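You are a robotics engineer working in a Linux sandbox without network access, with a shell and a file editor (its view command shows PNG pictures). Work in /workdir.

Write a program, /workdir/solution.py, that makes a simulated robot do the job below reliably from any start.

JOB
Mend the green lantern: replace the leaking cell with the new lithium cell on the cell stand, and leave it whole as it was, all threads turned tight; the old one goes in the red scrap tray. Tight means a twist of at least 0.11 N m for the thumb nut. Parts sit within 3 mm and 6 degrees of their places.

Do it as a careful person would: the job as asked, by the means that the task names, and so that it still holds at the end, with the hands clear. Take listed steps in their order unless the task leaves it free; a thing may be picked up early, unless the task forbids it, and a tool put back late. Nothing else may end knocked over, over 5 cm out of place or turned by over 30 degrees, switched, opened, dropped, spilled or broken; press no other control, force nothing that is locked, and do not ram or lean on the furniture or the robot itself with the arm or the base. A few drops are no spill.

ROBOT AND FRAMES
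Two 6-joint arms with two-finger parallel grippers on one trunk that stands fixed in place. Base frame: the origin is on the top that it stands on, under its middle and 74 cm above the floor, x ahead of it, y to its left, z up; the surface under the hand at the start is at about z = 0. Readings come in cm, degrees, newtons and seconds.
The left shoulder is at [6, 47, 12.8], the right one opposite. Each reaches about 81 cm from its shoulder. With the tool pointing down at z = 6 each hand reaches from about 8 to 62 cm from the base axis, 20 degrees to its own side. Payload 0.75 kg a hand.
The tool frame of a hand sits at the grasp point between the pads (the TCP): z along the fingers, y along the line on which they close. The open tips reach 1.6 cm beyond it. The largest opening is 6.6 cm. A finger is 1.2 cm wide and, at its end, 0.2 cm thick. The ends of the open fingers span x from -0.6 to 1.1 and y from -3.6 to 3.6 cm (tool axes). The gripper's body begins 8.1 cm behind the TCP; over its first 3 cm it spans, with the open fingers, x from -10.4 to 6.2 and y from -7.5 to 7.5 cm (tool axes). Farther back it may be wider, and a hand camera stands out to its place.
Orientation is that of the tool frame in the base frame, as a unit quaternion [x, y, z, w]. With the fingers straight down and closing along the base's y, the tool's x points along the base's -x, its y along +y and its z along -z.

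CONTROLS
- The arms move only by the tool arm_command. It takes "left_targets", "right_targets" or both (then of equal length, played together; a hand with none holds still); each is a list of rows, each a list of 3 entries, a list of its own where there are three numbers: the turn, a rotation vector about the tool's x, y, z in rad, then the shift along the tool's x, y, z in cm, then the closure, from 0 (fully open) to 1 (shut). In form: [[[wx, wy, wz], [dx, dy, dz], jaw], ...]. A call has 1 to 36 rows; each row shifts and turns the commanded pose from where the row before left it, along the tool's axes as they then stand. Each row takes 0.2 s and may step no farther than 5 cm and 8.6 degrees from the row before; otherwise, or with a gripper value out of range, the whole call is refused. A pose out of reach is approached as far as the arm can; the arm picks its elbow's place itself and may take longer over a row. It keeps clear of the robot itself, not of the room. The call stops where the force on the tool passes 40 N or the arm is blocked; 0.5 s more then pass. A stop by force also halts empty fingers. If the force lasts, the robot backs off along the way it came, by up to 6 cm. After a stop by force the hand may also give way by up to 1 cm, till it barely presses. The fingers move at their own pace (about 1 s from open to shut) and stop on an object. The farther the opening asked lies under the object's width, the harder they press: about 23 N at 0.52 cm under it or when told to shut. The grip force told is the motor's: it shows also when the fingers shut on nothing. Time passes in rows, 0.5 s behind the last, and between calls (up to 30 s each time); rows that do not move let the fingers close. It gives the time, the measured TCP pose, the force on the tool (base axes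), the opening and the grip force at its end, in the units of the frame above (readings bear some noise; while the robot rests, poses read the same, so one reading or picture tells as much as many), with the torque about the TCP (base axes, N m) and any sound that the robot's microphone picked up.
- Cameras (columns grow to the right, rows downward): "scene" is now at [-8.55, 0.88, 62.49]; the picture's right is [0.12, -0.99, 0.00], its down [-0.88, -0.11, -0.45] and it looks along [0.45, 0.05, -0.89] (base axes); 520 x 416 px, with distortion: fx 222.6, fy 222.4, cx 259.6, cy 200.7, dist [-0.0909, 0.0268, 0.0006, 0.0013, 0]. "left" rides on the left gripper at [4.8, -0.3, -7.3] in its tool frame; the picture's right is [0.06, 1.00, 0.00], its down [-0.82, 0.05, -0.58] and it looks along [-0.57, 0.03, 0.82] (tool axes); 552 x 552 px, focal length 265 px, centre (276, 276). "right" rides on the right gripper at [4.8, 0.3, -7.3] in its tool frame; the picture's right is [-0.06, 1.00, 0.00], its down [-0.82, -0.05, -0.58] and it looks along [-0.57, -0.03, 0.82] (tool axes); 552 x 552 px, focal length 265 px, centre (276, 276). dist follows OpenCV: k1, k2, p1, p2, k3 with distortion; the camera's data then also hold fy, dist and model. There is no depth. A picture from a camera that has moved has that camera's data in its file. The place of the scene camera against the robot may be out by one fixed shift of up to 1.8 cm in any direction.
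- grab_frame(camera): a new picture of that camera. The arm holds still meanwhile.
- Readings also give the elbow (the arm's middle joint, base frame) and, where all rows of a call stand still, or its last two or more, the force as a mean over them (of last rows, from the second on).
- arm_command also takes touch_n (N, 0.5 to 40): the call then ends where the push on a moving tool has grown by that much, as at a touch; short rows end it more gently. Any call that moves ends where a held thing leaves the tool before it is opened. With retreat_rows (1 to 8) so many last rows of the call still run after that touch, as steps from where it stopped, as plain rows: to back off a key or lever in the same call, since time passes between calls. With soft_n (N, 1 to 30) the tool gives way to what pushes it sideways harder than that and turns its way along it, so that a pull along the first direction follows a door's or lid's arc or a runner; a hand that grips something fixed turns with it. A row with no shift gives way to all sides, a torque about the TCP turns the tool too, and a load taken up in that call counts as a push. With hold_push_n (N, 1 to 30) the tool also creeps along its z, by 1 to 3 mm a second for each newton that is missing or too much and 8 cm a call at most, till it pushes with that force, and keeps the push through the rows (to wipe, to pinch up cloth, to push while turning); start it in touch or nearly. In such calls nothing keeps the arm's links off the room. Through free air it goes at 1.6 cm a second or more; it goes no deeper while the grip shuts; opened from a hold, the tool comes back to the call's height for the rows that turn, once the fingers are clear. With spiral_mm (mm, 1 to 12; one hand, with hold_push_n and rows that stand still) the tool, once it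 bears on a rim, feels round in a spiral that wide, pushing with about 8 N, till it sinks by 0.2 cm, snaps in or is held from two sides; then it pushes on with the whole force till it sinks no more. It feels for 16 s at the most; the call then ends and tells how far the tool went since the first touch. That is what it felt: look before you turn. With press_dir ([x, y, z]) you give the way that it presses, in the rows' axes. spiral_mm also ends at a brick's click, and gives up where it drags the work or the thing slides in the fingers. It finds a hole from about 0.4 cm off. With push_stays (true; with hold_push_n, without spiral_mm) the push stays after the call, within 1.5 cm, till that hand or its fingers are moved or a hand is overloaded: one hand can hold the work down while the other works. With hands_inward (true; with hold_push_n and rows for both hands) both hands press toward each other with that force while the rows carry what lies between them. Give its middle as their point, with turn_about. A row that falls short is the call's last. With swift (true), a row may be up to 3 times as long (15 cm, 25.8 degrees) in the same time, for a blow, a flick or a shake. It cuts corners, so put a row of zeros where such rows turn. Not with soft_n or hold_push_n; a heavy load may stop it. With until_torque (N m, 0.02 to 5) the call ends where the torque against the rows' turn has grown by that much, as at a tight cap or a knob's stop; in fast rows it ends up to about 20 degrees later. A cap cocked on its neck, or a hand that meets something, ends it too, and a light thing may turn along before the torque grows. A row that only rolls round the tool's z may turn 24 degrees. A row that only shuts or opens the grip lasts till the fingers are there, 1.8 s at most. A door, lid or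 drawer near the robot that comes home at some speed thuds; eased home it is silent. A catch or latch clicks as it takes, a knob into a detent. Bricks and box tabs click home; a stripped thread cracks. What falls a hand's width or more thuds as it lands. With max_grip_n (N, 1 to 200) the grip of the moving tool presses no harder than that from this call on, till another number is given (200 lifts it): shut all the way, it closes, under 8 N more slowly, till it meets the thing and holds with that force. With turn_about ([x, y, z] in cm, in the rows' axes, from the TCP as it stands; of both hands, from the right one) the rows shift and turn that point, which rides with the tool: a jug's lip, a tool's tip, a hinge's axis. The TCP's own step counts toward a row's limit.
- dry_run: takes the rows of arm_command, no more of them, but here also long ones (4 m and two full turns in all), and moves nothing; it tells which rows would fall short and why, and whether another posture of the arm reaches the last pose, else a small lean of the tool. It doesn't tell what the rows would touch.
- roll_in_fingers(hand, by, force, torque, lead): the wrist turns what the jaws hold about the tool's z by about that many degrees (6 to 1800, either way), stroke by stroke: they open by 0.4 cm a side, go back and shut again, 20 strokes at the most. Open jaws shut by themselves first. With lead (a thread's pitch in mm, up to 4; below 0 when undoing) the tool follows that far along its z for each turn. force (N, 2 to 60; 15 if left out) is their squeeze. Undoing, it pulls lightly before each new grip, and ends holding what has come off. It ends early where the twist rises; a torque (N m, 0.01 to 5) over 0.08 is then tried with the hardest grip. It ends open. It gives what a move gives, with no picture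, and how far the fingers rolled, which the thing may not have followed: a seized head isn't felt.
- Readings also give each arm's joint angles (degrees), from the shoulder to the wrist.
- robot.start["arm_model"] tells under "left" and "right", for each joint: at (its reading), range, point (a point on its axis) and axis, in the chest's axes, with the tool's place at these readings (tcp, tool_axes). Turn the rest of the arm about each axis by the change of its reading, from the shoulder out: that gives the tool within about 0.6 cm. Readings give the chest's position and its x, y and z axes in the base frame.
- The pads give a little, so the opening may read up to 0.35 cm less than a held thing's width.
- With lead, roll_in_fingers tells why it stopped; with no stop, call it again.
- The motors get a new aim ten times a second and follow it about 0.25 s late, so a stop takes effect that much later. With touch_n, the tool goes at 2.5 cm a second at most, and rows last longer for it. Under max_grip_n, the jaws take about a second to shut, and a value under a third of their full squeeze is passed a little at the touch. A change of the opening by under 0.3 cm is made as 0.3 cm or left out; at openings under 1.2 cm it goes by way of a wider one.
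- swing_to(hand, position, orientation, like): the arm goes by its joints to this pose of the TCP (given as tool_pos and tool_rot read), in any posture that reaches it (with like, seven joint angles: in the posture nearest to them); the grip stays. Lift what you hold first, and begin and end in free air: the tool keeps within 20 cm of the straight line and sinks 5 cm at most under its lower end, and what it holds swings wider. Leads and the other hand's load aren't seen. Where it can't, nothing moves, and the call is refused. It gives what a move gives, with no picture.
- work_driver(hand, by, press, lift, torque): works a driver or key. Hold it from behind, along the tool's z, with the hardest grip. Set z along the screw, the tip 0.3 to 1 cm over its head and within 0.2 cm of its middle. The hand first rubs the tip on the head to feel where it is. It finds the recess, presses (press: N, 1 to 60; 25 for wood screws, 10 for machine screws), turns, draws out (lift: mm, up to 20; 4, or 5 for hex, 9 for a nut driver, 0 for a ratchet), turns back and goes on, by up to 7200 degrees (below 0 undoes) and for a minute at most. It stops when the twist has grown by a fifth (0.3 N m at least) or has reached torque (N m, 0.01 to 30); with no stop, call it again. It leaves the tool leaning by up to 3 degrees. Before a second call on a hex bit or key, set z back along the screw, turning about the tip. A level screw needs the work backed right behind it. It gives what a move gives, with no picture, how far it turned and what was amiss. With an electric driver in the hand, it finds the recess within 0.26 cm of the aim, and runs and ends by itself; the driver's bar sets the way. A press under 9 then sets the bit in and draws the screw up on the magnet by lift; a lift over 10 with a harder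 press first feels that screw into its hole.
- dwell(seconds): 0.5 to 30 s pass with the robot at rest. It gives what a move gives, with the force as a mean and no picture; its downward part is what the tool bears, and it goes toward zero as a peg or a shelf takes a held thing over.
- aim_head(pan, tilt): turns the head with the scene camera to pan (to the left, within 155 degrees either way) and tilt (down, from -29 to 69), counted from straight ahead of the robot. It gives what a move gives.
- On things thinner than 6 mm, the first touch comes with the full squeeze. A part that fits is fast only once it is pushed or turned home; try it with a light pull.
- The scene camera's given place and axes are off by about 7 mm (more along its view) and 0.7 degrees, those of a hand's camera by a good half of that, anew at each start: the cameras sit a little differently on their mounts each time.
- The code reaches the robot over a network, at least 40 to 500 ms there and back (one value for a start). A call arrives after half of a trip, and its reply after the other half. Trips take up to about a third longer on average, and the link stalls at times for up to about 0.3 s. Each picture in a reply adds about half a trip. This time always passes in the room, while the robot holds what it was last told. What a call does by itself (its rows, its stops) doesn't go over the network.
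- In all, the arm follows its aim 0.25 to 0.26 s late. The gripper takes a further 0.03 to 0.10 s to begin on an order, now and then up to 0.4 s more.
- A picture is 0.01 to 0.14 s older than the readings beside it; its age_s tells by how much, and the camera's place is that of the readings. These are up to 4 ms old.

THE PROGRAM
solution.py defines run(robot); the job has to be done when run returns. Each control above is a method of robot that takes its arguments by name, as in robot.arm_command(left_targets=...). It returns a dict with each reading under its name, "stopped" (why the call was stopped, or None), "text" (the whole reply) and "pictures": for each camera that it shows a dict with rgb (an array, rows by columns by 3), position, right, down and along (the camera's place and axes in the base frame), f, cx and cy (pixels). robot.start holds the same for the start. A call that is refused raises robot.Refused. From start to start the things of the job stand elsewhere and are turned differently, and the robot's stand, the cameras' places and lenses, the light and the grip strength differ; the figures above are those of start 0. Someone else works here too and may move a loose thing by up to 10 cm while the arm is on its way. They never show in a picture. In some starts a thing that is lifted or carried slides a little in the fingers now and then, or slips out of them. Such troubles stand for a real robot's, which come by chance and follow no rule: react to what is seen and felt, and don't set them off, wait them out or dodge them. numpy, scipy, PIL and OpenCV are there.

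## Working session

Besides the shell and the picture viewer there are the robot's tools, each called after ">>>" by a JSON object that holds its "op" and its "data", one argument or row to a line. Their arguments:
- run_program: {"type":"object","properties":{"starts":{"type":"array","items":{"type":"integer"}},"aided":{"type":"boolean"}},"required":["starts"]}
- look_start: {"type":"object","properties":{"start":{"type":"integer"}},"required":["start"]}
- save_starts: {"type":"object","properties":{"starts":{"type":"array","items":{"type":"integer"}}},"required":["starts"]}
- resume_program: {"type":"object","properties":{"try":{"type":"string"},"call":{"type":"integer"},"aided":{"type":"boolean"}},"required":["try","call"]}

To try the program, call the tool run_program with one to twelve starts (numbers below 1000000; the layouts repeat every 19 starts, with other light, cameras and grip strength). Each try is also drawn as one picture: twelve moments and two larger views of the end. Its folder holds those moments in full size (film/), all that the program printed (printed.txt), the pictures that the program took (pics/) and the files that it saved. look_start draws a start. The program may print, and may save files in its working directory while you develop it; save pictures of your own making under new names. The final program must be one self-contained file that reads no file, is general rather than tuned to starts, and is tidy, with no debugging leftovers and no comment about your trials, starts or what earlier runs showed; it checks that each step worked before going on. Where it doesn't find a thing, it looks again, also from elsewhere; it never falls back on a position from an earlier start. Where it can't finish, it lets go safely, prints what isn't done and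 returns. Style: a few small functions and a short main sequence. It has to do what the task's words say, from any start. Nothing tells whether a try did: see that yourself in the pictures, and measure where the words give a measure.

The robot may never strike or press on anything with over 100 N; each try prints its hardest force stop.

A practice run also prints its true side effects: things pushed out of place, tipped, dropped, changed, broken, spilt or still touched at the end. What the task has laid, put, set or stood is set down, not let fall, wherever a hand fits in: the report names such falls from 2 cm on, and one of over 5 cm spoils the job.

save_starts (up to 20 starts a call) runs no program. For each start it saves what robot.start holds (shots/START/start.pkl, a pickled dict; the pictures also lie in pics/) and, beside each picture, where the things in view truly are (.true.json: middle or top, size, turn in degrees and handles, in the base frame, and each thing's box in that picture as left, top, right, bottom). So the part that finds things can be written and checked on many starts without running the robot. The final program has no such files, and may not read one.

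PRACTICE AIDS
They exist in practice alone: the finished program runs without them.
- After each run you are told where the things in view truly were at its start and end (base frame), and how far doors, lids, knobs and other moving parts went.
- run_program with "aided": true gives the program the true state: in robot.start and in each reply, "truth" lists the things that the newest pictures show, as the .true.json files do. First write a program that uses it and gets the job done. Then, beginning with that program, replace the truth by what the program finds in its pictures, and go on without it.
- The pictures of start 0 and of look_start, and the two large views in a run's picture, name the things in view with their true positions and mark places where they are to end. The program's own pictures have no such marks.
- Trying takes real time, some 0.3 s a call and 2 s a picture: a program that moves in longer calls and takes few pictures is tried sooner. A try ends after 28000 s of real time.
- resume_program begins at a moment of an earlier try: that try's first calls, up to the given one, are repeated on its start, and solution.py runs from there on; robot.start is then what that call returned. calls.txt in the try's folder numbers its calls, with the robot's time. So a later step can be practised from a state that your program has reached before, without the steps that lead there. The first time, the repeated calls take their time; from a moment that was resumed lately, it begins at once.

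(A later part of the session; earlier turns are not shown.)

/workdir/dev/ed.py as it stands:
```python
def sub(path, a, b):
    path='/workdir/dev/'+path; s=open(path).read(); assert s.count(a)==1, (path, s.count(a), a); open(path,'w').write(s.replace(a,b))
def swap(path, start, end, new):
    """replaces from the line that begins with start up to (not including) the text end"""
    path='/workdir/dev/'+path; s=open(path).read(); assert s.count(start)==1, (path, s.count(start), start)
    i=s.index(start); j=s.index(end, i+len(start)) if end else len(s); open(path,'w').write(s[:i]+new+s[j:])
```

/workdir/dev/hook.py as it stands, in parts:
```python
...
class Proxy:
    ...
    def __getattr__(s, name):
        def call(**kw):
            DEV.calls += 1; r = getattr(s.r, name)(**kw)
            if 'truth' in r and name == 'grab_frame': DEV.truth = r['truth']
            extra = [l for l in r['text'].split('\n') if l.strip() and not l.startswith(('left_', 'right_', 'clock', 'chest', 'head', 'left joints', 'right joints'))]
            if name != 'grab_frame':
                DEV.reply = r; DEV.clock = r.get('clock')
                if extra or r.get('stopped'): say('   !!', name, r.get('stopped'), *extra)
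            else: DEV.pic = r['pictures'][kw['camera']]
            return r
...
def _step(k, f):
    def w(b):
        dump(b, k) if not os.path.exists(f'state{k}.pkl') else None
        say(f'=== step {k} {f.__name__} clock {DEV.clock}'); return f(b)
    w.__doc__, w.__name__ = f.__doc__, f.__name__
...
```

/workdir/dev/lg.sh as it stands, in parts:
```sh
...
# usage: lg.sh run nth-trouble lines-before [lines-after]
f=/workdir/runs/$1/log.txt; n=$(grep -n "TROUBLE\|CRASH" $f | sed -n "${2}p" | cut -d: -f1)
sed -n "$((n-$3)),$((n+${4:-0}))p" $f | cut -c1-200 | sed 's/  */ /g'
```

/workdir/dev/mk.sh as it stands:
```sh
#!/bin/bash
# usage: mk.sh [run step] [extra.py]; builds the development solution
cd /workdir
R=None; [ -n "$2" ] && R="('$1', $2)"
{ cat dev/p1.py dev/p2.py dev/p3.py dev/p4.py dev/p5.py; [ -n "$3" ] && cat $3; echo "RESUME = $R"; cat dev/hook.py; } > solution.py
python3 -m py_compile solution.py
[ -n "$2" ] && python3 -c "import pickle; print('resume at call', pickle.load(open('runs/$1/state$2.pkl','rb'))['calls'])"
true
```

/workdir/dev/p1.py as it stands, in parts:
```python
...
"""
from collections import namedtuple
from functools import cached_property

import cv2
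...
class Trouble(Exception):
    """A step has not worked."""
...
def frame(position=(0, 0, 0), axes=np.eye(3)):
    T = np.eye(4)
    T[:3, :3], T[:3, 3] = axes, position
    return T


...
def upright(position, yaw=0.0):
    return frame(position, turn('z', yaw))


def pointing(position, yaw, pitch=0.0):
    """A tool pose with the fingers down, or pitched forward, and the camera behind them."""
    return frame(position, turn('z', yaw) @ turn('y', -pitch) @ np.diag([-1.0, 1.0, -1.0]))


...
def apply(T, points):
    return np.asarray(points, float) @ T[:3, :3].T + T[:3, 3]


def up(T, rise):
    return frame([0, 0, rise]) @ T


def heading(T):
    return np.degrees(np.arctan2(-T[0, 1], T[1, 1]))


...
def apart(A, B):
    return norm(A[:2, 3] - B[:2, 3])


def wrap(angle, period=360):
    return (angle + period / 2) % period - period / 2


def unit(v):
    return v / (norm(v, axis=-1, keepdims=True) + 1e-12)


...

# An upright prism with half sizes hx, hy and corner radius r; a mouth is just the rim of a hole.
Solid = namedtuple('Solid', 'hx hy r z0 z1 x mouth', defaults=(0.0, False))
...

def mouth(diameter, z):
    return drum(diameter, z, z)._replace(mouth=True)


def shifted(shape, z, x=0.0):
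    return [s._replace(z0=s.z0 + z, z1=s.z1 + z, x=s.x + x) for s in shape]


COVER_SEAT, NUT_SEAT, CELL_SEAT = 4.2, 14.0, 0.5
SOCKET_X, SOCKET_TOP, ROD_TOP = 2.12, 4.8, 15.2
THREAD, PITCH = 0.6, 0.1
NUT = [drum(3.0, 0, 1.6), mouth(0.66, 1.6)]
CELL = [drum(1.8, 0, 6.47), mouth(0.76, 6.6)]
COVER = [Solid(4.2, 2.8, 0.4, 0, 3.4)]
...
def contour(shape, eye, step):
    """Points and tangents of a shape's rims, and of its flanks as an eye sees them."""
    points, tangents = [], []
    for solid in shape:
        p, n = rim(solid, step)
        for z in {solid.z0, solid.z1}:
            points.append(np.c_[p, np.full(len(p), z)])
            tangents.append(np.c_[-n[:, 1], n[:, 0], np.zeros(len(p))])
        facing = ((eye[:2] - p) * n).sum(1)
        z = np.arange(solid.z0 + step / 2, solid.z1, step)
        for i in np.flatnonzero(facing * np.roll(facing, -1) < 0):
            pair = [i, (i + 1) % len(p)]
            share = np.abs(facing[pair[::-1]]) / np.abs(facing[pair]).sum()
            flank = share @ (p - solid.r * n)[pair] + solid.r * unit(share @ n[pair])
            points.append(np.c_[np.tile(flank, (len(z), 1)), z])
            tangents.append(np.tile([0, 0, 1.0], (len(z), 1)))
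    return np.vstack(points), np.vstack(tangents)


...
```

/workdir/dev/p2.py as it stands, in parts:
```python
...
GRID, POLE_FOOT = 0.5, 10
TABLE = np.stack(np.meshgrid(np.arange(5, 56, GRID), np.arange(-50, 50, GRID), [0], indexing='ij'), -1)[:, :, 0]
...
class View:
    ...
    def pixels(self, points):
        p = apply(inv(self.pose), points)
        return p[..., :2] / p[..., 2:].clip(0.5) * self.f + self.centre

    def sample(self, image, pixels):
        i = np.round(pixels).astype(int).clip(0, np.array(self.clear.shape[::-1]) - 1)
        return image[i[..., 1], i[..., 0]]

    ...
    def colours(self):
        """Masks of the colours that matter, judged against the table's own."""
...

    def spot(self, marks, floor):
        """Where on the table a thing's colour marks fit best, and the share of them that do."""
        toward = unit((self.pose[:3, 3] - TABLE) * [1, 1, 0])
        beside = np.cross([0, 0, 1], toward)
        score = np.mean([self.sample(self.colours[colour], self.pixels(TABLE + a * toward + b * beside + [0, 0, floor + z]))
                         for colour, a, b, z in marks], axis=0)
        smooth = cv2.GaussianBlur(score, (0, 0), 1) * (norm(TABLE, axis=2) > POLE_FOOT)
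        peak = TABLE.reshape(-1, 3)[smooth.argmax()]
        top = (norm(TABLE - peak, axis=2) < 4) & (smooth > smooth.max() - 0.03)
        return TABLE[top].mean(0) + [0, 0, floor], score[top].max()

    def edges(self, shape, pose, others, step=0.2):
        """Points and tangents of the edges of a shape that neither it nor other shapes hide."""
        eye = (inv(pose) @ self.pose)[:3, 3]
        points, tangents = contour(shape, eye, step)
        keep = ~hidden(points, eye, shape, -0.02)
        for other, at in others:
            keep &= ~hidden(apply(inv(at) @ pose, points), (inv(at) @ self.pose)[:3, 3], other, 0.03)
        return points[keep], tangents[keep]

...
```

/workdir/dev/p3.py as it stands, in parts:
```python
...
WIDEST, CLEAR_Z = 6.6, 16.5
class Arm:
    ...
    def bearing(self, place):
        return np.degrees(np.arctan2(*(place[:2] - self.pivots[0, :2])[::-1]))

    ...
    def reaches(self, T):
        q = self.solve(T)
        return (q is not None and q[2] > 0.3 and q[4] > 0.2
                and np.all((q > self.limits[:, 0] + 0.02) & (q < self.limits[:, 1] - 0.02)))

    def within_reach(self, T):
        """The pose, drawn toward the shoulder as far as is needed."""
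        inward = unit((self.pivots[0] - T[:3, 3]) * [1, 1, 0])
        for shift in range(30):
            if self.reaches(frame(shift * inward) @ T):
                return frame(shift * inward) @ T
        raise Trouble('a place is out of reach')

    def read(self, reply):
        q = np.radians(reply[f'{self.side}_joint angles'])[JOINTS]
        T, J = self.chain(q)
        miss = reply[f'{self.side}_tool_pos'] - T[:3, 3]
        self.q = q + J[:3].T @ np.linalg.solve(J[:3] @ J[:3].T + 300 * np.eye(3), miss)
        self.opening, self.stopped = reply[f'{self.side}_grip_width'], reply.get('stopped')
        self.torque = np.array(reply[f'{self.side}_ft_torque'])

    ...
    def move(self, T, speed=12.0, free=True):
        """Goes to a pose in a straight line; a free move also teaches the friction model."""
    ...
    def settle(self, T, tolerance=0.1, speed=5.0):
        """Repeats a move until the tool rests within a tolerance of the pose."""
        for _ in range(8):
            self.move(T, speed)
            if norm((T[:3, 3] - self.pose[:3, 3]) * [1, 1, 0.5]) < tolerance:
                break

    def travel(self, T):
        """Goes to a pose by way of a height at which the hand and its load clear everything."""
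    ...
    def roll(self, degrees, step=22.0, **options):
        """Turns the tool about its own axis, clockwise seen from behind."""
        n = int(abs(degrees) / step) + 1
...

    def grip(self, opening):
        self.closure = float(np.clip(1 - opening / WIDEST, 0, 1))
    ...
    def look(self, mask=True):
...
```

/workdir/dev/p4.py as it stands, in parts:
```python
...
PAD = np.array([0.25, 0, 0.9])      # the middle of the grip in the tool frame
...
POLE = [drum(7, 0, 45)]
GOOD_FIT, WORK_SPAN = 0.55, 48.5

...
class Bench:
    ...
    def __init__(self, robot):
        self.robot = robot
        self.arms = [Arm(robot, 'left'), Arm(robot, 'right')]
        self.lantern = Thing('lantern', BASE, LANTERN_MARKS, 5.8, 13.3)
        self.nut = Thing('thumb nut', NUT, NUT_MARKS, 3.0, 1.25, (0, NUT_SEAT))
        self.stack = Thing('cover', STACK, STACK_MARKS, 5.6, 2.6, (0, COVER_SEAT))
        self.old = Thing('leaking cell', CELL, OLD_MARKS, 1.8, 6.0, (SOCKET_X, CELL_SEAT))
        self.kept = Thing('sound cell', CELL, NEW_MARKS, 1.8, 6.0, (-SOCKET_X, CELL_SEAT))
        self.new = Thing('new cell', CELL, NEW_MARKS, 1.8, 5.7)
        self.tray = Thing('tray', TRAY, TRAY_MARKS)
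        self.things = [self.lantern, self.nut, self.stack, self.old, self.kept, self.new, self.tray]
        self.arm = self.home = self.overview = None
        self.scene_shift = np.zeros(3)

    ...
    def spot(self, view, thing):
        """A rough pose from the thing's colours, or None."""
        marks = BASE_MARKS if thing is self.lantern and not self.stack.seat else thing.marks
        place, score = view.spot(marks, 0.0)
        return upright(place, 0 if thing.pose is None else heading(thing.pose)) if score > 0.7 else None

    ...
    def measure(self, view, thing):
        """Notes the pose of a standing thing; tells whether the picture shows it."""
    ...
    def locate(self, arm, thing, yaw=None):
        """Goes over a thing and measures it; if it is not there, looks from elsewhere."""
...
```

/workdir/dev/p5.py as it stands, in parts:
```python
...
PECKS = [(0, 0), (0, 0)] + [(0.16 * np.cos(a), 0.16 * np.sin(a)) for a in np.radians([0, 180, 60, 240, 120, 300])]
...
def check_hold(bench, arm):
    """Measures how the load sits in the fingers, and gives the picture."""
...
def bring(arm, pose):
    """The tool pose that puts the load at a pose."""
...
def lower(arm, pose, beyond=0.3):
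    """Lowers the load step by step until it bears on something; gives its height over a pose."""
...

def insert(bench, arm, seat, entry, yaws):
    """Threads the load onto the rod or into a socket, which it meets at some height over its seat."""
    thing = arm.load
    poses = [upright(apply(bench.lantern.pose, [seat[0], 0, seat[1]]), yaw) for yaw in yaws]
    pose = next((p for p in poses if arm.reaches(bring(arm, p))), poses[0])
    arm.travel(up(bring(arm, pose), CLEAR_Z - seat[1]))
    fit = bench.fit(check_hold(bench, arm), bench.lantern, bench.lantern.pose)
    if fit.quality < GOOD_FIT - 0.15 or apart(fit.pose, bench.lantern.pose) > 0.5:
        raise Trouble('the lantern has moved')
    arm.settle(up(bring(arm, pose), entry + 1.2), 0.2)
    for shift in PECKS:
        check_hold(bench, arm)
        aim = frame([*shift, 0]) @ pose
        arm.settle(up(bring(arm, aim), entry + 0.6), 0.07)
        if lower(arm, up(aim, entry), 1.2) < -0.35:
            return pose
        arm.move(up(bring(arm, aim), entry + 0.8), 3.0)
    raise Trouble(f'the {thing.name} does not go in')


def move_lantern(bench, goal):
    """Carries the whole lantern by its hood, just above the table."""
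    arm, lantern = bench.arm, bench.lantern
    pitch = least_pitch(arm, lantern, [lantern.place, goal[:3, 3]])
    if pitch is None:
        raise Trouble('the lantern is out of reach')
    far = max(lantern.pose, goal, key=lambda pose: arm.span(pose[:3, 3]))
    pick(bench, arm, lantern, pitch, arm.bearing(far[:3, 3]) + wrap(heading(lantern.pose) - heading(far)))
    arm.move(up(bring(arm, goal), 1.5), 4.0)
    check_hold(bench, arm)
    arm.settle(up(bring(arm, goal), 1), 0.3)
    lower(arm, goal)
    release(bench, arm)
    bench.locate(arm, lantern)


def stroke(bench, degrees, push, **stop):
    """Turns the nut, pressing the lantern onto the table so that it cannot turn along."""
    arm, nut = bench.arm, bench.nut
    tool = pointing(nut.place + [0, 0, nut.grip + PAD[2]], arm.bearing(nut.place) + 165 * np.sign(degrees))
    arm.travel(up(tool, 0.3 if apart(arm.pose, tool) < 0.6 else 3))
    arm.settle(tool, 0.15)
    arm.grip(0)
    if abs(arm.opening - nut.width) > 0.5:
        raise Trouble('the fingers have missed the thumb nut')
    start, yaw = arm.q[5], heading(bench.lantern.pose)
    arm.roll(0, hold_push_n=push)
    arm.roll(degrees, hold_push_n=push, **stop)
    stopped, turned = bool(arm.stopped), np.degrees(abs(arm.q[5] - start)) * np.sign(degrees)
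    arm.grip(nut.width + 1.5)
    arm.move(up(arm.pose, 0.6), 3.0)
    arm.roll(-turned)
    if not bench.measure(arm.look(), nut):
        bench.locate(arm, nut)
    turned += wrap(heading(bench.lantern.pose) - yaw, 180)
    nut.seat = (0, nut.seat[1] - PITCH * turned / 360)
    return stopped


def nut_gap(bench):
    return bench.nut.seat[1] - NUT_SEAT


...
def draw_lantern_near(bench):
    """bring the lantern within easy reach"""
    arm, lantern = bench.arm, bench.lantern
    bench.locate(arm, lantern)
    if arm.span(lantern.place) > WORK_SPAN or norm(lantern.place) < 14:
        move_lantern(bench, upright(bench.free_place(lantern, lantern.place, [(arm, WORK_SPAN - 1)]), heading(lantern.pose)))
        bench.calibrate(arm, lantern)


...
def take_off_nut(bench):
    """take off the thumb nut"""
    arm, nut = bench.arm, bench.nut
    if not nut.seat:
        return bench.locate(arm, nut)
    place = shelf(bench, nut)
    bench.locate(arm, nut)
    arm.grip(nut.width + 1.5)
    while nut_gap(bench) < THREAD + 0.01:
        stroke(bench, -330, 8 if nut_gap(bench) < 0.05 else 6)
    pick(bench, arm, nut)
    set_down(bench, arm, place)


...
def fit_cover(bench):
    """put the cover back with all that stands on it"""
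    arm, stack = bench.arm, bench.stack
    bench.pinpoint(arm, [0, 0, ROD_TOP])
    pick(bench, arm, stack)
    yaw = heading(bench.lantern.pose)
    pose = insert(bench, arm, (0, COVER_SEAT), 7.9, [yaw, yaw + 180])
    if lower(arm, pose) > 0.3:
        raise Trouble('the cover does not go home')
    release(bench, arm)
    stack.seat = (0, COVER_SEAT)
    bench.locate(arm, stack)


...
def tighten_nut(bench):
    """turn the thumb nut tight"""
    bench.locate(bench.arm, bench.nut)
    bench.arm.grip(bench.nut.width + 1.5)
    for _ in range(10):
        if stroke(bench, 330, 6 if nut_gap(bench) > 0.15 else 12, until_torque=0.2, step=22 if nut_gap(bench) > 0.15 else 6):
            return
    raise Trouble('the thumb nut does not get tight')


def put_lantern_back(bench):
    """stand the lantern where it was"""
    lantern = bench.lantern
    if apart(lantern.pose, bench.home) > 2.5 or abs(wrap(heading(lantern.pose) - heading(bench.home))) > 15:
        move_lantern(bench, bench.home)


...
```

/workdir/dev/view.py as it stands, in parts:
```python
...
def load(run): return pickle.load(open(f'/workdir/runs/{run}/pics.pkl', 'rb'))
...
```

```bash
cd /workdir && python3 - <<'EOF'
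import sys; sys.path.insert(0,'/workdir/dev')
from ed import *
swap('p1.py', "# An upright prism", "def mouth(", '''# An upright prism with half sizes hx, hy and corner radius r. A mouth is just the rim of a hole;
# the flanks of a glossy solid mirror what is round them, and count for less.
Solid = namedtuple('Solid', 'hx hy r z0 z1 x mouth glossy', defaults=(0.0, False, False))


def drum(diameter, z0, z1, **kind):
    return Solid(diameter / 2, diameter / 2, diameter / 2, z0, z1, **kind)


''')
swap('p1.py', "def mouth(", "def shifted(", '''def mouth(diameter, z):
    return drum(diameter, z, z, mouth=True)


''')
sub('p1.py', "CELL = [drum(1.8, 0, 6.47), mouth(0.76, 6.6)]", "OLD_CELL = [drum(1.77, 0, 6.45, glossy=True), mouth(0.76, 6.6)]\nNEW_CELL = [drum(1.8, 0, 4.85, glossy=True), drum(1.72, 4.85, 6.45, glossy=True)]")
sub('p1.py', "solid.z1, step)", "solid.z1, step * (5 if solid.glossy else 1))")
sub('p1.py', "from collections import namedtuple\n", "from collections import namedtuple\nfrom contextlib import contextmanager\n")
sub('p4.py', "'leaking cell', CELL,", "'leaking cell', OLD_CELL,")
sub('p4.py', "'sound cell', CELL,", "'sound cell', NEW_CELL,")
sub('p4.py', "'new cell', CELL,", "'new cell', NEW_CELL,")
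swap('p2.py', "    def spot(self, marks, floor):", "    def edges(", '''    def share(self, marks, places):
        """How many of a thing's colour marks show, were it to stand at some places."""
        toward = unit((self.pose[:3, 3] - places) * [1, 1, 0])
        beside = np.cross([0, 0, 1], toward)
        return np.mean([self.sample(self.colours[colour], self.pixels(places + a * toward + b * beside + [0, 0, z]))
                        for colour, a, b, z in marks], axis=0)

    def spot(self, marks):
        """Where on the table a thing's colour marks fit best, and the share of them that do."""
        score = self.share(marks, TABLE)
        smooth = cv2.GaussianBlur(score, (0, 0), 1) * (norm(TABLE, axis=2) > POLE_FOOT)
        peak = TABLE.reshape(-1, 3)[smooth.argmax()]
        top = (norm(TABLE - peak, axis=2) < 4) & (smooth > smooth.max() - 0.03)
        return TABLE[top].mean(0), score[top].max()

''')
sub('p4.py', "view.spot(marks, 0.0)", "view.spot(marks)")
sub('p4.py', "GOOD_FIT, WORK_SPAN = 0.55, 48.5", "GOOD_FIT, WORK_SPAN = 0.5, 47.5")
swap('p5.py', "def insert(", "def move_lantern(", '''def peck(bench, arm, pose, entry):
    """Tries the load on an opening that it meets at some height over a pose, until it goes in."""
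    depth = min(1.2, entry + 0.3)
    for shift in PECKS:
        check_hold(bench, arm)
        aim = frame([*shift, entry]) @ pose
        arm.settle(up(bring(arm, aim), 0.6), 0.07)
        if lower(arm, aim, depth) < -0.3:
            return
        arm.move(up(bring(arm, aim), 0.8), 3.0, free=False)
    raise Trouble(f'the {arm.load.name} does not go in')


def insert(bench, arm, seat, entry, yaws):
    """Threads the load onto the rod or into a socket, and gives the pose of its seat."""
    poses = [upright(apply(bench.lantern.pose, [seat[0], 0, seat[1]]), yaw) for yaw in yaws]
    pose = next((p for p in poses if arm.reaches(bring(arm, p))), poses[0])
    above = up(bring(arm, pose), CLEAR_Z - seat[1])
    arm.travel(arm.within_reach(above @ frame([-arm.load.shape[0].hx, 0, 0])))
    fit = bench.fit(check_hold(bench, arm), bench.lantern, bench.lantern.pose)
    if fit.quality < GOOD_FIT - 0.1 or apart(fit.pose, bench.lantern.pose) > 0.5:
        raise Trouble('the lantern has moved')
    arm.move(arm.within_reach(above))
    arm.settle(up(bring(arm, pose), entry + 1.2), 0.2)
    peck(bench, arm, pose, entry)
    return pose


''')
sub('p5.py', """    if lower(arm, pose) > 0.3:
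        raise Trouble('the cover does not go home')
""", """    if lower(arm, up(pose, 1.4), 0.0) > 0.7:
        raise Trouble('the cover sticks on the rod')
    peck(bench, arm, pose, SOCKET_TOP - COVER_SEAT)
""")
swap('p5.py', "def stroke(", "def nut_gap(", '''@contextmanager
def nut_in_hand(bench, way):
    """Holds the nut for one stroke, and afterwards notes how far along the thread it has come."""
    arm, nut = bench.arm, bench.nut
    tool = pointing(nut.place + [0, 0, nut.grip + PAD[2]], arm.bearing(nut.place) + 165 * way)
    arm.travel(up(tool, 0.3 if apart(arm.pose, tool) < 0.6 else 3))
    arm.settle(tool, 0.15)
    arm.grip(0)
    if abs(arm.opening - nut.width) > 0.5:
        raise Trouble('the fingers have missed the thumb nut')
    start, yaw = arm.q[5], heading(bench.lantern.pose)
    yield arm
    turned = np.degrees(abs(arm.q[5] - start)) * way
    arm.grip(nut.width + 1.5)
    arm.move(up(arm.pose, 0.6), 3.0)
    arm.roll(-turned)
    if not bench.measure(arm.look(), nut):
        bench.locate(arm, nut)
    turned += wrap(heading(bench.lantern.pose) - yaw, 180)
    nut.seat = (0, nut.seat[1] - PITCH * turned / 360)


def spin_nut(bench, gap):
    """Runs the nut to a height on its thread; tells whether it ran freely."""
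    while abs(degrees := (nut_gap(bench) - gap) / PITCH * 360) > 25:
        with nut_in_hand(bench, np.sign(degrees)) as arm:
            arm.roll(0, hold_push_n=7)
            arm.roll(np.clip(degrees, -330, 330), hold_push_n=7, **({'until_torque': 0.18} if degrees > 0 else {}))
            bound = arm.stopped
        if bound:
            return False
    return True


''')
sub('p5.py', """    while nut_gap(bench) < THREAD + 0.01:
        stroke(bench, -330, 8 if nut_gap(bench) < 0.05 else 6)
""", """    spin_nut(bench, THREAD + 0.02)
""")
swap('p5.py', "    for _ in range(10):\n        if stroke(", "def put_lantern_back(", '''    if not spin_nut(bench, 0.01) and nut_gap(bench) > 0.1:
        raise Trouble('the thumb nut binds')
    for _ in range(2):
        with nut_in_hand(bench, 1) as arm:
            twists = []
            while len(twists) < 60 and min(twists[-2:], default=0) < 0.22:
                arm.roll(5, hold_push_n=10)
                twists.append(arm.torque[2])
        if min(twists[-2:]) >= 0.22:
            return
    raise Trouble('the thumb nut does not get tight')


''')
sub('p4.py', "NUT_MARKS, 3.0, 1.25,", "NUT_MARKS, 3.0, 1.35,")
sub('p5.py', "[(arm, WORK_SPAN - 1)]", "[(arm, WORK_SPAN - 2)]")
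sub('hook.py', "extra = [l for l in r['text'].split('\\n') if l.strip() and", "extra = [l for l in r['text'].split('\\n') if l.strip() and l != r.get('stopped') and")
EOF
dev/mk.sh
cat > dev/sum.py <<'EOF'
"""usage: sum.py prefix: one line a run, from the last truth that the program saw"""
import sys, glob, re, pickle, numpy as np
for d in sorted(sum((glob.glob(f'/workdir/runs/{p}_start*') for p in sys.argv[1:]), []), key=lambda d: int(d.split('start')[1])):
    L = open(d + '/log.txt').read().split('\n'); step = None; notes = []
    for l in L:
        if '=== step' in l: step = l.split()[3]
        if 'TROUBLE' in l or 'CRASH' in l or '!!' in l: notes.append(f'[{step}@{l.split()[0]}] ' + ' '.join(l.split()[1:]).replace('TROUBLE ', '')[:70])
    print(d.split('/')[-1], L[-2].split()[0], *notes, sep=' | ')
EOF
```

```text
(no output)
```

>>> {"op": "run_program", "data": {
  "starts": [0,1,2,6,7,8,9,10],
  "aided": true
}}

```text
start 0: the program ran to its end; ended at 1252 s after 665 calls; force stops 0; side effects: none; picture: runs/023_start0/film.png
truly, at the start (base frame, cm): lantern base middle [29.8, 1.1, 7.6], turned -91.0 degrees; lithium cell middle [32.4, 14.2, 3.3], turned -135.0 degrees; cell cover middle [29.8, 1.1, 5.9], turned -91.0 degrees; reflector disc middle [29.8, 1.1, 8.1], turned -91.0 degrees; diode tower middle [29.8, 1.1, 10.3], turned -91.0 degrees; lantern globe middle [29.8, 1.1, 10.1], turned -91.0 degrees; lantern hood middle [29.8, 1.1, 13.0], turned -91.0 degrees; thumb nut middle [29.8, 1.1, 14.8], turned -91.0 degrees; red scrap tray top [32.5, -25.0, 0.4], turned -90.0 degrees; scrap tray middle [32.5, -25.0, 1.4], turned -90.0 degrees; travel adapter middle [45.0, 12.0, 2.3], turned -82.0 degrees; cell stand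 middle [32.0, 25.0, 1.0], turned -90.0 degrees; leaflet middle [63.1, -7.1, 13.3], turned -91.0 degrees; light bulb middle [25.0, -48.0, 2.9], turned -8.0 degrees
truly, at the end (base frame, cm): lantern base middle [29.8, 0.9, 7.6], turned -90.0 degrees; cell cover middle [29.8, 0.9, 5.9], turned -91.0 degrees; reflector disc middle [29.8, 0.9, 8.1], turned -91.0 degrees; lantern globe middle [29.8, 0.9, 10.1], turned -92.0 degrees; lantern hood middle [29.8, 0.9, 13.0], turned -92.0 degrees; thumb nut middle [29.8, 0.9, 14.8], turned -56.0 degrees; leaking cell middle [31.5, -28.3, 3.7], turned 52.0 degrees; red scrap tray top [32.5, -25.0, 0.4], turned -90.0 degrees; light bulb middle [25.0, -48.0, 2.9], turned -8.0 degrees; cell stand middle [32.0, 25.0, 1.0], turned -90.0 degrees; scrap tray middle [32.5, -25.0, 1.4], turned -90.0 degrees; travel adapter middle [45.0, 12.0, 2.3], turned -82.0 degrees
The lantern is mended.

start 1: the program ran to its end; ended at 1528 s after 686 calls; force stops 0; side effects: none; picture: runs/023_start1/film.png
truly, at the start (base frame, cm): lantern base middle [26.8, 8.4, 7.6], turned -51.0 degrees; lithium cell middle [24.6, 18.1, 3.3], turned -48.0 degrees; cell cover middle [26.8, 8.4, 5.9], turned -51.0 degrees; reflector disc middle [26.8, 8.4, 8.1], turned -51.0 degrees; diode tower middle [26.8, 8.4, 10.3], turned -51.0 degrees; lantern globe middle [26.8, 8.4, 10.1], turned -51.0 degrees; lantern hood middle [26.8, 8.4, 13.0], turned -51.0 degrees; thumb nut middle [26.8, 8.4, 14.8], turned -51.0 degrees; red scrap tray top [34.0, -9.5, 0.4], turned 58.0 degrees; cell stand middle [32.0, 25.0, 1.0], turned -90.0 degrees; scrap tray middle [34.0, -9.5, 1.4], turned 58.0 degrees; travel adapter middle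 [45.0, 12.0, 2.3], turned -82.0 degrees; leaflet middle [60.3, 11.9, 13.3], turned -86.0 degrees
truly, at the end (base frame, cm): lantern base middle [26.8, 8.5, 7.6], turned -51.0 degrees; cell cover middle [26.8, 8.5, 5.9], turned -50.0 degrees; reflector disc middle [26.8, 8.4, 8.1], turned -47.0 degrees; lantern globe middle [26.8, 8.4, 10.1], turned -48.0 degrees; lantern hood middle [26.8, 8.5, 13.0], turned -48.0 degrees; thumb nut middle [26.8, 8.5, 14.8], turned -17.0 degrees; leaking cell middle [30.6, -11.8, 3.7], turned 83.0 degrees; red scrap tray top [34.0, -9.5, 0.4], turned 58.0 degrees; light bulb middle [25.0, -48.0, 2.9], turned -8.0 degrees; cell stand middle [32.0, 25.0, 1.0], turned -90.0 degrees; travel adapter middle [45.0, 12.0, 2.3], turned -82.0 degrees
Trying to put the new cell in the lantern: the new cell does not go home.
Trying to put the thumb nut on the rod: the thumb nut has moved.
The lantern is mended.

start 2: the program ran to its end; ended at 1407 s after 664 calls; force stops 0; side effects: none; picture: runs/023_start2/film.png
truly, at the start (base frame, cm): lantern base middle [32.6, 1.9, 7.6], turned -78.0 degrees; lithium cell middle [28.1, 12.1, 3.3], turned -43.0 degrees; cell cover middle [32.6, 1.9, 5.9], turned -78.0 degrees; reflector disc middle [32.6, 1.9, 8.1], turned -78.0 degrees; diode tower middle [32.6, 1.9, 10.3], turned -78.0 degrees; lantern globe middle [32.6, 1.9, 10.1], turned -78.0 degrees; lantern hood middle [32.6, 1.9, 13.0], turned -78.0 degrees; thumb nut middle [32.6, 1.9, 14.8], turned -78.0 degrees; red scrap tray top [32.5, -25.0, 0.4], turned -90.0 degrees; scrap tray middle [32.5, -25.0, 1.4], turned -90.0 degrees; travel adapter middle [45.0, 12.0, 2.3], turned -82.0 degrees;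 cell stand middle [32.0, 25.0, 1.0], turned -90.0 degrees; leaflet middle [60.2, -3.1, 13.3], turned -89.0 degrees; light bulb middle [25.0, -48.0, 2.9], turned -8.0 degrees
truly, at the end (base frame, cm): lantern base middle [32.6, 1.8, 7.6], turned -78.0 degrees; cell cover middle [32.7, 1.7, 5.9], turned -78.0 degrees; reflector disc middle [32.6, 1.8, 8.1], turned -78.0 degrees; lantern globe middle [32.7, 1.6, 10.1], turned -79.0 degrees; lantern hood middle [32.6, 1.7, 13.0], turned -79.0 degrees; thumb nut middle [32.6, 1.8, 14.8], turned -52.0 degrees; leaking cell middle [31.7, -28.1, 3.7], turned 92.0 degrees; red scrap tray top [32.5, -25.0, 0.4], turned -90.0 degrees; light bulb middle [25.0, -48.0, 2.9], turned -8.0 degrees; cell stand middle [32.0, 25.0, 1.0], turned -90.0 degrees; scrap tray middle [32.5, -25.0, 1.4], turned -90.0 degrees; travel adapter middle [45.0, 12.0, 2.3], turned -82.0 degrees
The lantern is mended.

start 6: the program ran to its end; ended at 1155 s after 582 calls; force stops 0; side effects: none; picture: runs/023_start6/film.png
truly, at the start (base frame, cm): lantern base middle [11.5, 18.7, 7.6], turned -147.0 degrees; lithium cell middle [31.0, 23.3, 3.3], turned -91.0 degrees; cell cover middle [11.5, 18.7, 5.9], turned -147.0 degrees; reflector disc middle [11.5, 18.7, 8.1], turned -147.0 degrees; lantern globe middle [11.5, 18.7, 10.1], turned -147.0 degrees; lantern hood middle [11.5, 18.7, 13.0], turned -147.0 degrees; thumb nut middle [11.5, 18.7, 14.8], turned -147.0 degrees; red scrap tray top [35.0, -5.0, 0.4], turned 131.0 degrees; light bulb middle [25.0, -48.0, 2.9], turned -8.0 degrees; cell stand middle [29.4, 27.4, 1.0], turned -125.0 degrees; travel adapter middle [45.0, 12.0, 2.3], turned -82.0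 degrees
truly, at the end (base frame, cm): lantern base middle [11.5, 18.7, 7.6], turned -147.0 degrees; cell cover middle [11.5, 18.8, 5.9], turned -147.0 degrees; reflector disc middle [11.5, 18.8, 8.1], turned -147.0 degrees; lantern globe middle [11.6, 18.8, 10.1], turned -146.0 degrees; lantern hood middle [11.5, 18.8, 13.0], turned -144.0 degrees; thumb nut middle [11.5, 18.7, 14.8], turned -156.0 degrees; leaking cell middle [36.3, -7.6, 3.7], turned 100.0 degrees; red scrap tray top [35.0, -5.0, 0.4], turned 131.0 degrees; light bulb middle [25.0, -48.0, 2.9], turned -8.0 degrees; cell stand middle [29.4, 27.4, 1.0], turned -125.0 degrees; travel adapter middle [45.0, 12.0, 2.3], turned -82.0 degrees
The lantern is mended.

start 7: the program ran to its end; ended at 1283 s after 601 calls; force stops 0; side effects: ln hood is still touched; picture: runs/023_start7/film.png
truly, at the start (base frame, cm): lantern base middle [16.7, 0.4, 7.6], turned -174.0 degrees; lithium cell middle [38.0, 9.0, 3.3], turned -138.0 degrees; cell cover middle [16.7, 0.4, 5.9], turned -174.0 degrees; reflector disc middle [16.7, 0.4, 8.1], turned -174.0 degrees; lantern globe middle [16.7, 0.4, 10.1], turned -174.0 degrees; lantern hood middle [16.7, 0.4, 13.0], turned -174.0 degrees; thumb nut middle [16.7, 0.4, 14.8], turned -174.0 degrees; red scrap tray top [32.9, -15.6, 0.4], turned 141.0 degrees; cell stand middle [32.0, 15.0, 1.0], turned -90.0 degrees; scrap tray middle [32.9, -15.6, 1.4], turned 141.0 degrees; travel adapter middle [45.0, 2.0, 2.3], turned -82.0 degrees; leaflet middle [60.1, -12.6, 13.3], turned -91.0 degrees
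truly, at the end (base frame, cm): lantern base middle [17.0, 1.6, 7.6], turned -160.0 degrees; lithium cell middle [18.9, 2.3, 3.8], turned -160.0 degrees; lithium cell middle [15.0, 0.8, 3.8], turned -67.0 degrees; cell cover middle [22.2, 21.4, 1.7], turned -58.0 degrees; reflector disc middle [22.1, 21.4, 3.9], turned -57.0 degrees; diode tower middle [21.6, 21.0, 6.1], turned -60.0 degrees; lantern globe middle [22.1, 21.4, 5.9], turned -59.0 degrees; lantern hood middle [32.3, 47.0, 24.7], turned -21.0 degrees; thumb nut middle [13.4, 16.8, 0.8], turned -94.0 degrees; leaking cell middle [31.2, -15.4, 3.7], turned 107.0 degrees; red scrap tray top [32.9, -15.6, 0.4], turned 141.0 degrees; light bulb middle [25.0, -58.0, 2.9], turned -8.0 degrees; scrap tray middle [32.9, -15.6, 1.4], turned 141.0 degrees; cell stand middle [32.0, 15.0, 1.0], turned -90.0 degrees
Trying to put the cover back with all that stands on it: the cover does not go in.
Trying to put the cover back with all that stands on it: the cover is not in the hand.
Trying to put the cover back with all that stands on it: the cover is not in the hand.
Not done: put the cover back with all that stands on it; put the thumb nut on the rod; turn the thumb nut tight; stand the lantern where it was.
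Trying to Frees the hands: stands down what they hold, and takes them up.: the cover is not in the hand.
Trying to Frees the hands: stands down what they hold, and takes them up.: the cover is not in the hand.
Trying to Frees the hands: stands down what they hold, and takes them up.: the cover is not in the hand.

start 8: the program ran to its end; ended at 1140 s after 582 calls; force stops 0; side effects: none; picture: runs/023_start8/film.png
truly, at the start (base frame, cm): lantern base middle [26.8, -6.0, 7.6], turned -148.0 degrees; lithium cell middle [46.1, 6.7, 3.3], turned -128.0 degrees; cell cover middle [26.8, -6.0, 5.9], turned -148.0 degrees; reflector disc middle [26.8, -6.0, 8.1], turned -148.0 degrees; diode tower middle [26.8, -6.0, 10.3], turned -148.0 degrees; lantern globe middle [26.8, -6.0, 10.1], turned -148.0 degrees; lantern hood middle [26.8, -6.0, 13.0], turned -148.0 degrees; thumb nut middle [26.8, -6.0, 14.8], turned -148.0 degrees; red scrap tray top [32.5, -25.0, 0.4], turned -90.0 degrees; scrap tray middle [32.5, -25.0, 1.4], turned -90.0 degrees; travel adapter middle [45.0, 12.0, 2.3], turned -82.0 degrees; cell stand middle [32.0, 25.0, 1.0], turned -90.0 degrees; light bulb middle [25.0, -48.0, 2.9], turned -8.0 degrees; leaflet middle [61.4, 3.5, 13.3], turned -91.0 degrees
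truly, at the end (base frame, cm): lantern base middle [27.4, -4.0, 7.6], turned -151.0 degrees; lithium cell middle [25.6, -5.0, 3.8], turned 155.0 degrees; cell cover middle [27.4, -4.0, 5.9], turned -150.0 degrees; reflector disc middle [27.4, -4.0, 8.1], turned -149.0 degrees; diode tower middle [27.4, -4.0, 10.2], turned -148.0 degrees; lantern globe middle [27.5, -4.0, 10.1], turned -149.0 degrees; lantern hood middle [27.4, -4.0, 13.0], turned -148.0 degrees; thumb nut middle [27.4, -4.0, 14.8], turned 109.0 degrees; leaking cell middle [31.5, -28.1, 3.7], turned -143.0 degrees; red scrap tray top [32.5, -25.0, 0.4], turned -90.0 degrees; light bulb middle [25.0, -48.0, 2.9], turned -8.0 degrees; cell stand middle [32.0, 25.0, 1.0], turned -90.0 degrees; scrap tray middle [32.5, -25.0, 1.4], turned -90.0 degrees; travel adapter middle [45.0, 12.0, 2.3], turned -82.0 degrees
Trying to put the thumb nut on the rod: the thumb nut has moved.
The lantern is mended.

start 9: the program ran to its end; ended at 1224 s after 641 calls; force stops 0; side effects: none; picture: runs/023_start9/film.png
truly, at the start (base frame, cm): lantern base middle [38.0, 0.8, 7.6], turned -23.0 degrees; lithium cell middle [25.7, 10.4, 3.3], turned -54.0 degrees; cell cover middle [38.0, 0.8, 5.9], turned -23.0 degrees; reflector disc middle [38.0, 0.8, 8.1], turned -23.0 degrees; diode tower middle [38.0, 0.8, 10.3], turned -23.0 degrees; lantern globe middle [38.0, 0.8, 10.1], turned -23.0 degrees; lantern hood middle [38.0, 0.8, 13.0], turned -23.0 degrees; thumb nut middle [38.0, 0.8, 14.8], turned -23.0 degrees; red scrap tray top [32.5, -20.0, 0.4], turned -90.0 degrees; travel adapter middle [45.0, 17.0, 2.3], turned -82.0 degrees; cell stand middle [32.0, 30.0, 1.0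], turned -90.0 degrees; scrap tray middle [32.5, -20.0, 1.4], turned -90.0 degrees; leaflet middle [59.5, 10.8, 13.3], turned -88.0 degrees; light bulb middle [25.0, -43.0, 2.9], turned -8.0 degrees
truly, at the end (base frame, cm): lantern base middle [38.0, 0.9, 7.6], turned -23.0 degrees; cell cover middle [38.1, 0.9, 5.9], turned -23.0 degrees; reflector disc middle [38.0, 0.9, 8.1], turned -20.0 degrees; lantern globe middle [38.0, 1.0, 10.1], turned -18.0 degrees; lantern hood middle [38.1, 0.9, 13.0], turned -15.0 degrees; thumb nut middle [38.0, 0.9, 14.8], turned 11.0 degrees; leaking cell middle [31.3, -23.2, 3.7], turned 92.0 degrees; red scrap tray top [32.5, -20.0, 0.4], turned -90.0 degrees; light bulb middle [25.0, -43.0, 2.9], turned -8.0 degrees; cell stand middle [32.0, 30.0, 1.0], turned -90.0 degrees; scrap tray middle [32.5, -20.0, 1.4], turned -90.0 degrees; travel adapter middle [45.0, 17.0, 2.3], turned -82.0 degrees
The lantern is mended.

start 10: the program ran to its end; ended at 1170 s after 543 calls; force stops 0; side effects: none; picture: runs/023_start10/film.png
truly, at the start (base frame, cm): lantern base middle [35.9, 13.0, 7.6], turned -105.0 degrees; lithium cell middle [31.6, 21.4, 3.3], turned -51.0 degrees; cell cover middle [35.9, 13.0, 5.9], turned -105.0 degrees; reflector disc middle [35.9, 13.0, 8.1], turned -105.0 degrees; diode tower middle [35.9, 13.0, 10.3], turned -105.0 degrees; lantern globe middle [35.9, 13.0, 10.1], turned -105.0 degrees; lantern hood middle [35.9, 13.0, 13.0], turned -105.0 degrees; thumb nut middle [35.9, 13.0, 14.8], turned -105.0 degrees; red scrap tray top [36.3, -0.5, 0.4], turned 5.0 degrees; cell stand middle [32.0, 30.0, 1.0], turned -90.0 degrees; light bulb middle [25.0, -43.0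, 2.9], turned -8.0 degrees; travel adapter middle [45.0, 17.0, 2.3], turned -82.0 degrees; scrap tray middle [36.3, -0.5, 1.4], turned 5.0 degrees; leaflet middle [61.2, 1.7, 13.3], turned -96.0 degrees
truly, at the end (base frame, cm): lantern base middle [37.2, 12.1, 7.6], turned -113.0 degrees; cell cover middle [37.2, 12.0, 5.9], turned -113.0 degrees; reflector disc middle [37.2, 12.0, 8.1], turned -114.0 degrees; diode tower middle [37.2, 12.0, 10.2], turned -114.0 degrees; lantern globe middle [37.3, 12.0, 10.1], turned -113.0 degrees; lantern hood middle [37.2, 12.0, 13.0], turned -115.0 degrees; thumb nut middle [37.2, 12.1, 14.8], turned -43.0 degrees; leaking cell middle [33.9, -1.1, 3.7], turned 50.0 degrees; light bulb middle [25.0, -43.0, 2.9], turned -8.0 degrees; cell stand middle [32.0, 30.0, 1.0], turned -90.0 degrees; travel adapter middle [45.0, 17.0, 2.3], turned -82.0 degrees
The lantern is mended.
```

```bash
cd /workdir && python3 dev/sum.py 023 | cut -c1-250; sed -n '/=== step 7/,/TROUBLE/p' runs/023_start7/log.txt | grep -v "fit #" | sed 's/  */ /g; s/ w [0-9.]*$//' | cut -c1-135 | sed -n '5,48p'
```

```text
023_start0 | 665
023_start1 | 686 | [6@340] the new cell does not go home | [8@493] the thumb nut has moved
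023_start2 | 664
023_start6 | 582
023_start7 | 601 | [7@509] the cover does not go in | [7@561] the cover is not in the hand | [7@571] the cover is not in the hand | [7@580] the cover is not in the hand | [7@589] the cover is not in the hand | [7@598] the cover is not in the hand
023_start8 | 582 | [8@415] the thumb nut has moved
023_start9 | 641
023_start10 | 543
 414 l move [16.53 1.74 19.5 ] err [-0.01 0.05 -0.05] [0.1 0.1 0. ] F [-0.9, 2.7, -1.7]
 415 l move [16.47 1.72 19. ] err [ 0.13 0.05 -0.03] [-0.1 0.1 -0.1] F [1.2, -3.4, 0.8]
 418 l move [16.58 1.77 19.5 ] err [-0.01 0.09 -0.03] [-0.1 0.2 0. ] F [1.3, 0.7, -0.6]
 419 l move [16.47 1.72 19. ] err [-0.07 -0.06 0.17] [0.2 0.1 0.3] F [-0.3, 1.0, -1.0]
 421 pinpoint [16.52 1.63 0. ] 19.4 true [16.8, 1.6] z0.0 yaw -160.0 tilt 0
 422 l grip 6.6 -> 6.57 0.1 [16.45 1.66 19.19]
 423 l move [20.6 22.78 19.5 ] err [0.01 0.12 0.04] [ 0.4 -0.4 -0.1] F [-0.1, 0.2, -0.7]
 425 measure cover True [20.68 22.75 0. ] 120.91 None proud -0.15 true [21.1, 22.4] z0.0 yaw -59.0 tilt 0
 426 l move [20.81 22.53 12.7 ] err [-0.08 -0.08 0.04] [ 0.2 -0.3 -0.2] F [-0.4, -0.5, 0.8]
 427 l grip 7.1 -> 6.57 0.0 [20.75 22.43 12.73]
 429 measure cover True [20.63 22.79 0. ] 120.92 None proud -0.15 true [21.1, 22.4] z0.0 yaw -59.0 tilt 0
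 430 l move [20.76 22.58 12.7 ] err [ 0.05 -0.08 -0.03] [-0. -0.3 -0. ] F [-0.8, 0.4, -1.2]
 431 l move [20.76 22.58 3.5 ] err [-0.01 -0.13 0.19] [-0. -0.2 0. ] F [-0.1, 0.2, -0.2]
 432 l move [20.76 22.58 3.5 ] err [-0.02 -0.11 0.04] [ 0.1 -0.1 -0. ] F [0.6, -0.8, 0.3]
 433 l grip 0 -> 5.52 26.9 [20.73 22.44 3.54]
 434 l move [20.76 22.58 5.5 ] err [-0.21 0.14 -0.28] [0.1 0.5 0.3] F [-0.6, 1.6, -2.2]
 436 hold cover [ 0.36 -0. 0.94] axis [-0.17 0.03] true [20.8, 22.6] z1.7 yaw -59.0 tilt 1 est [20.37 23.01 3.4 ] z 1.7
 437 l move [20.56 22.69 20.04] err [-0.06 -0.1 -0.22] [0.1 0.3 0.1] F [0.2, 0.3, -1.4]
 438 l move [12.22 0.13 20.05] err [0.2 0.01 0. ] [ 0.1 0.4 -0.1] F [0.6, -1.2, -1.7]
 440 hold cover [ 0.36 -0. 0.94] axis [-0.17 0.03] true [13.1, 0.3] z15.7 yaw -160.0 tilt 0 est [12.75 0.27 18.21] z 16.51
 441 l move [16.19 1.52 20.04] err [ 0.07 -0.1 -0.3 ] [ 0.4 0.1 -0.3] F [-0.5, -0.5, -2.2]
 442 l move [16.19 1.52 16.84] err [ 0.03 -0.06 -0.28] [0.2 0.1 0.1] F [1.3, -4.9, -1.2]
 444 hold cover [ 0.36 -0. 0.94] axis [-0.17 0.03] true [16.9, 1.6] z12.3 yaw -160.0 tilt 0 est [16.55 1.59 14.71] z 13.01
 445 l move [16.19 1.52 16.24] err [-0.03 0.07 0.16] [-0.3 -0.1 0.1] F [0.7, -2.1, -0.5]
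 446 l move [16.19 1.52 16.24] err [-0.01 0.09 0.16] [-0.2 0. 0.1] F [-0.1, 0.7, -1.6]
 447 l move [16.19 1.52 16.24] err [-0.04 -0.01 -0.01] [ 0.2 -0. 0.1] F [-2.0, 2.0, -2.3]
 448 l PUSH [16.19 1.52 15.33] err [-0.06 0.09 -0.08] [ 0.3 -0. 0.1] F [-0.9, 1.9, -3.5]
 449 l PUSH [16.19 1.52 14.44] err [-0.07 0.07 -0.12] [ 0.1 -0.1 0.1] F [0.5, -2.8, 0.1]
 450 l PUSH [16.19 1.52 13.02] err [-0.06 0.06 0.06] [0. 0.1 0.1] F [0.3, -1.0, -1.6]
 451 l PUSH [16.19 1.52 11.73] err [-0.04 -0.04 -0.03] [0. 0. 0.1] F [-1.0, 0.9, -1.4]
 452 l PUSH [16.19 1.52 10.43] err [-0.03 0.01 -0.06] [ 0.3 -0. 0. ] F [-0.2, -1.6, -1.2]
 453 l PUSH [16.19 1.52 9.14] err [-0.05 -0.04 0.11] [ 0.2 -0.1 0.2] F [-0.4, -3.9, -0.4]
 455 hold cover [ 0.36 -0. 0.94] axis [-0.17 0.03] true [16.9, 1.6] z5.1 yaw -160.0 tilt 0 est [16.47 1.59 7.4 ] z 5.7
 456 l move [16.19 1.52 8.94] err [-0.03 -0.05 0.2 ] [ 0. -0.1 -0. ] F [-1.0, 1.9, -1.4]
 457 l move [16.19 1.52 8.94] err [-0.03 -0.03 0.08] [ 0. -0.1 0.1] F [-1.2, -1.5, -0.6]
 458 l PUSH [16.19 1.52 7.44] err [-0.08 0.02 0.8 ] [-0.5 0.1 0.1] F [-0.9, -0.7, 8.9]
 459 l PUSH [16.19 1.52 9.14] err [-0.1 0.08 -0.4 ] [0.1 0. 0.1] F [-0.2, -1.1, -1.0]
 461 hold cover [ 0.36 -0. 0.94] axis [-0.17 0.03] true [16.9, 1.7] z4.7 yaw -160.0 tilt 0 est [16.42 1.72 6.9 ] z 5.2
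 462 l move [16.19 1.52 8.94] err [-0.06 0.01 -0.02] [-0.1 0.1 0.1] F [0.0, 3.3, -1.0]
 463 l PUSH [16.19 1.52 7.44] err [-0.05 -0.01 0.81] [-0.4 0. 0.1] F [-0.7, 1.6, 10.0]
 464 l PUSH [16.19 1.52 9.14] err [-0.08 0.01 -0.26] [0.2 0.1 0.2] F [-0.1, 0.2, -3.6]
 466 hold cover [ 0.36 -0. 0.94] axis [-0.17 0.03] true [16.9, 1.6] z4.8 yaw -160.0 tilt 0 est [16.47 1.66 7.05] z 5.35
 467 l move [16.35 1.52 8.94] err [-0.18 -0.07 0.01] [-0. -0.1 0.2] F [-1.3, -0.1, -1.2]
 468 l move [16.35 1.52 8.94] err [-0.19 -0.01 -0.08] [ 0. -0.2 0.1] F [0.2, -1.3, -1.1]
```

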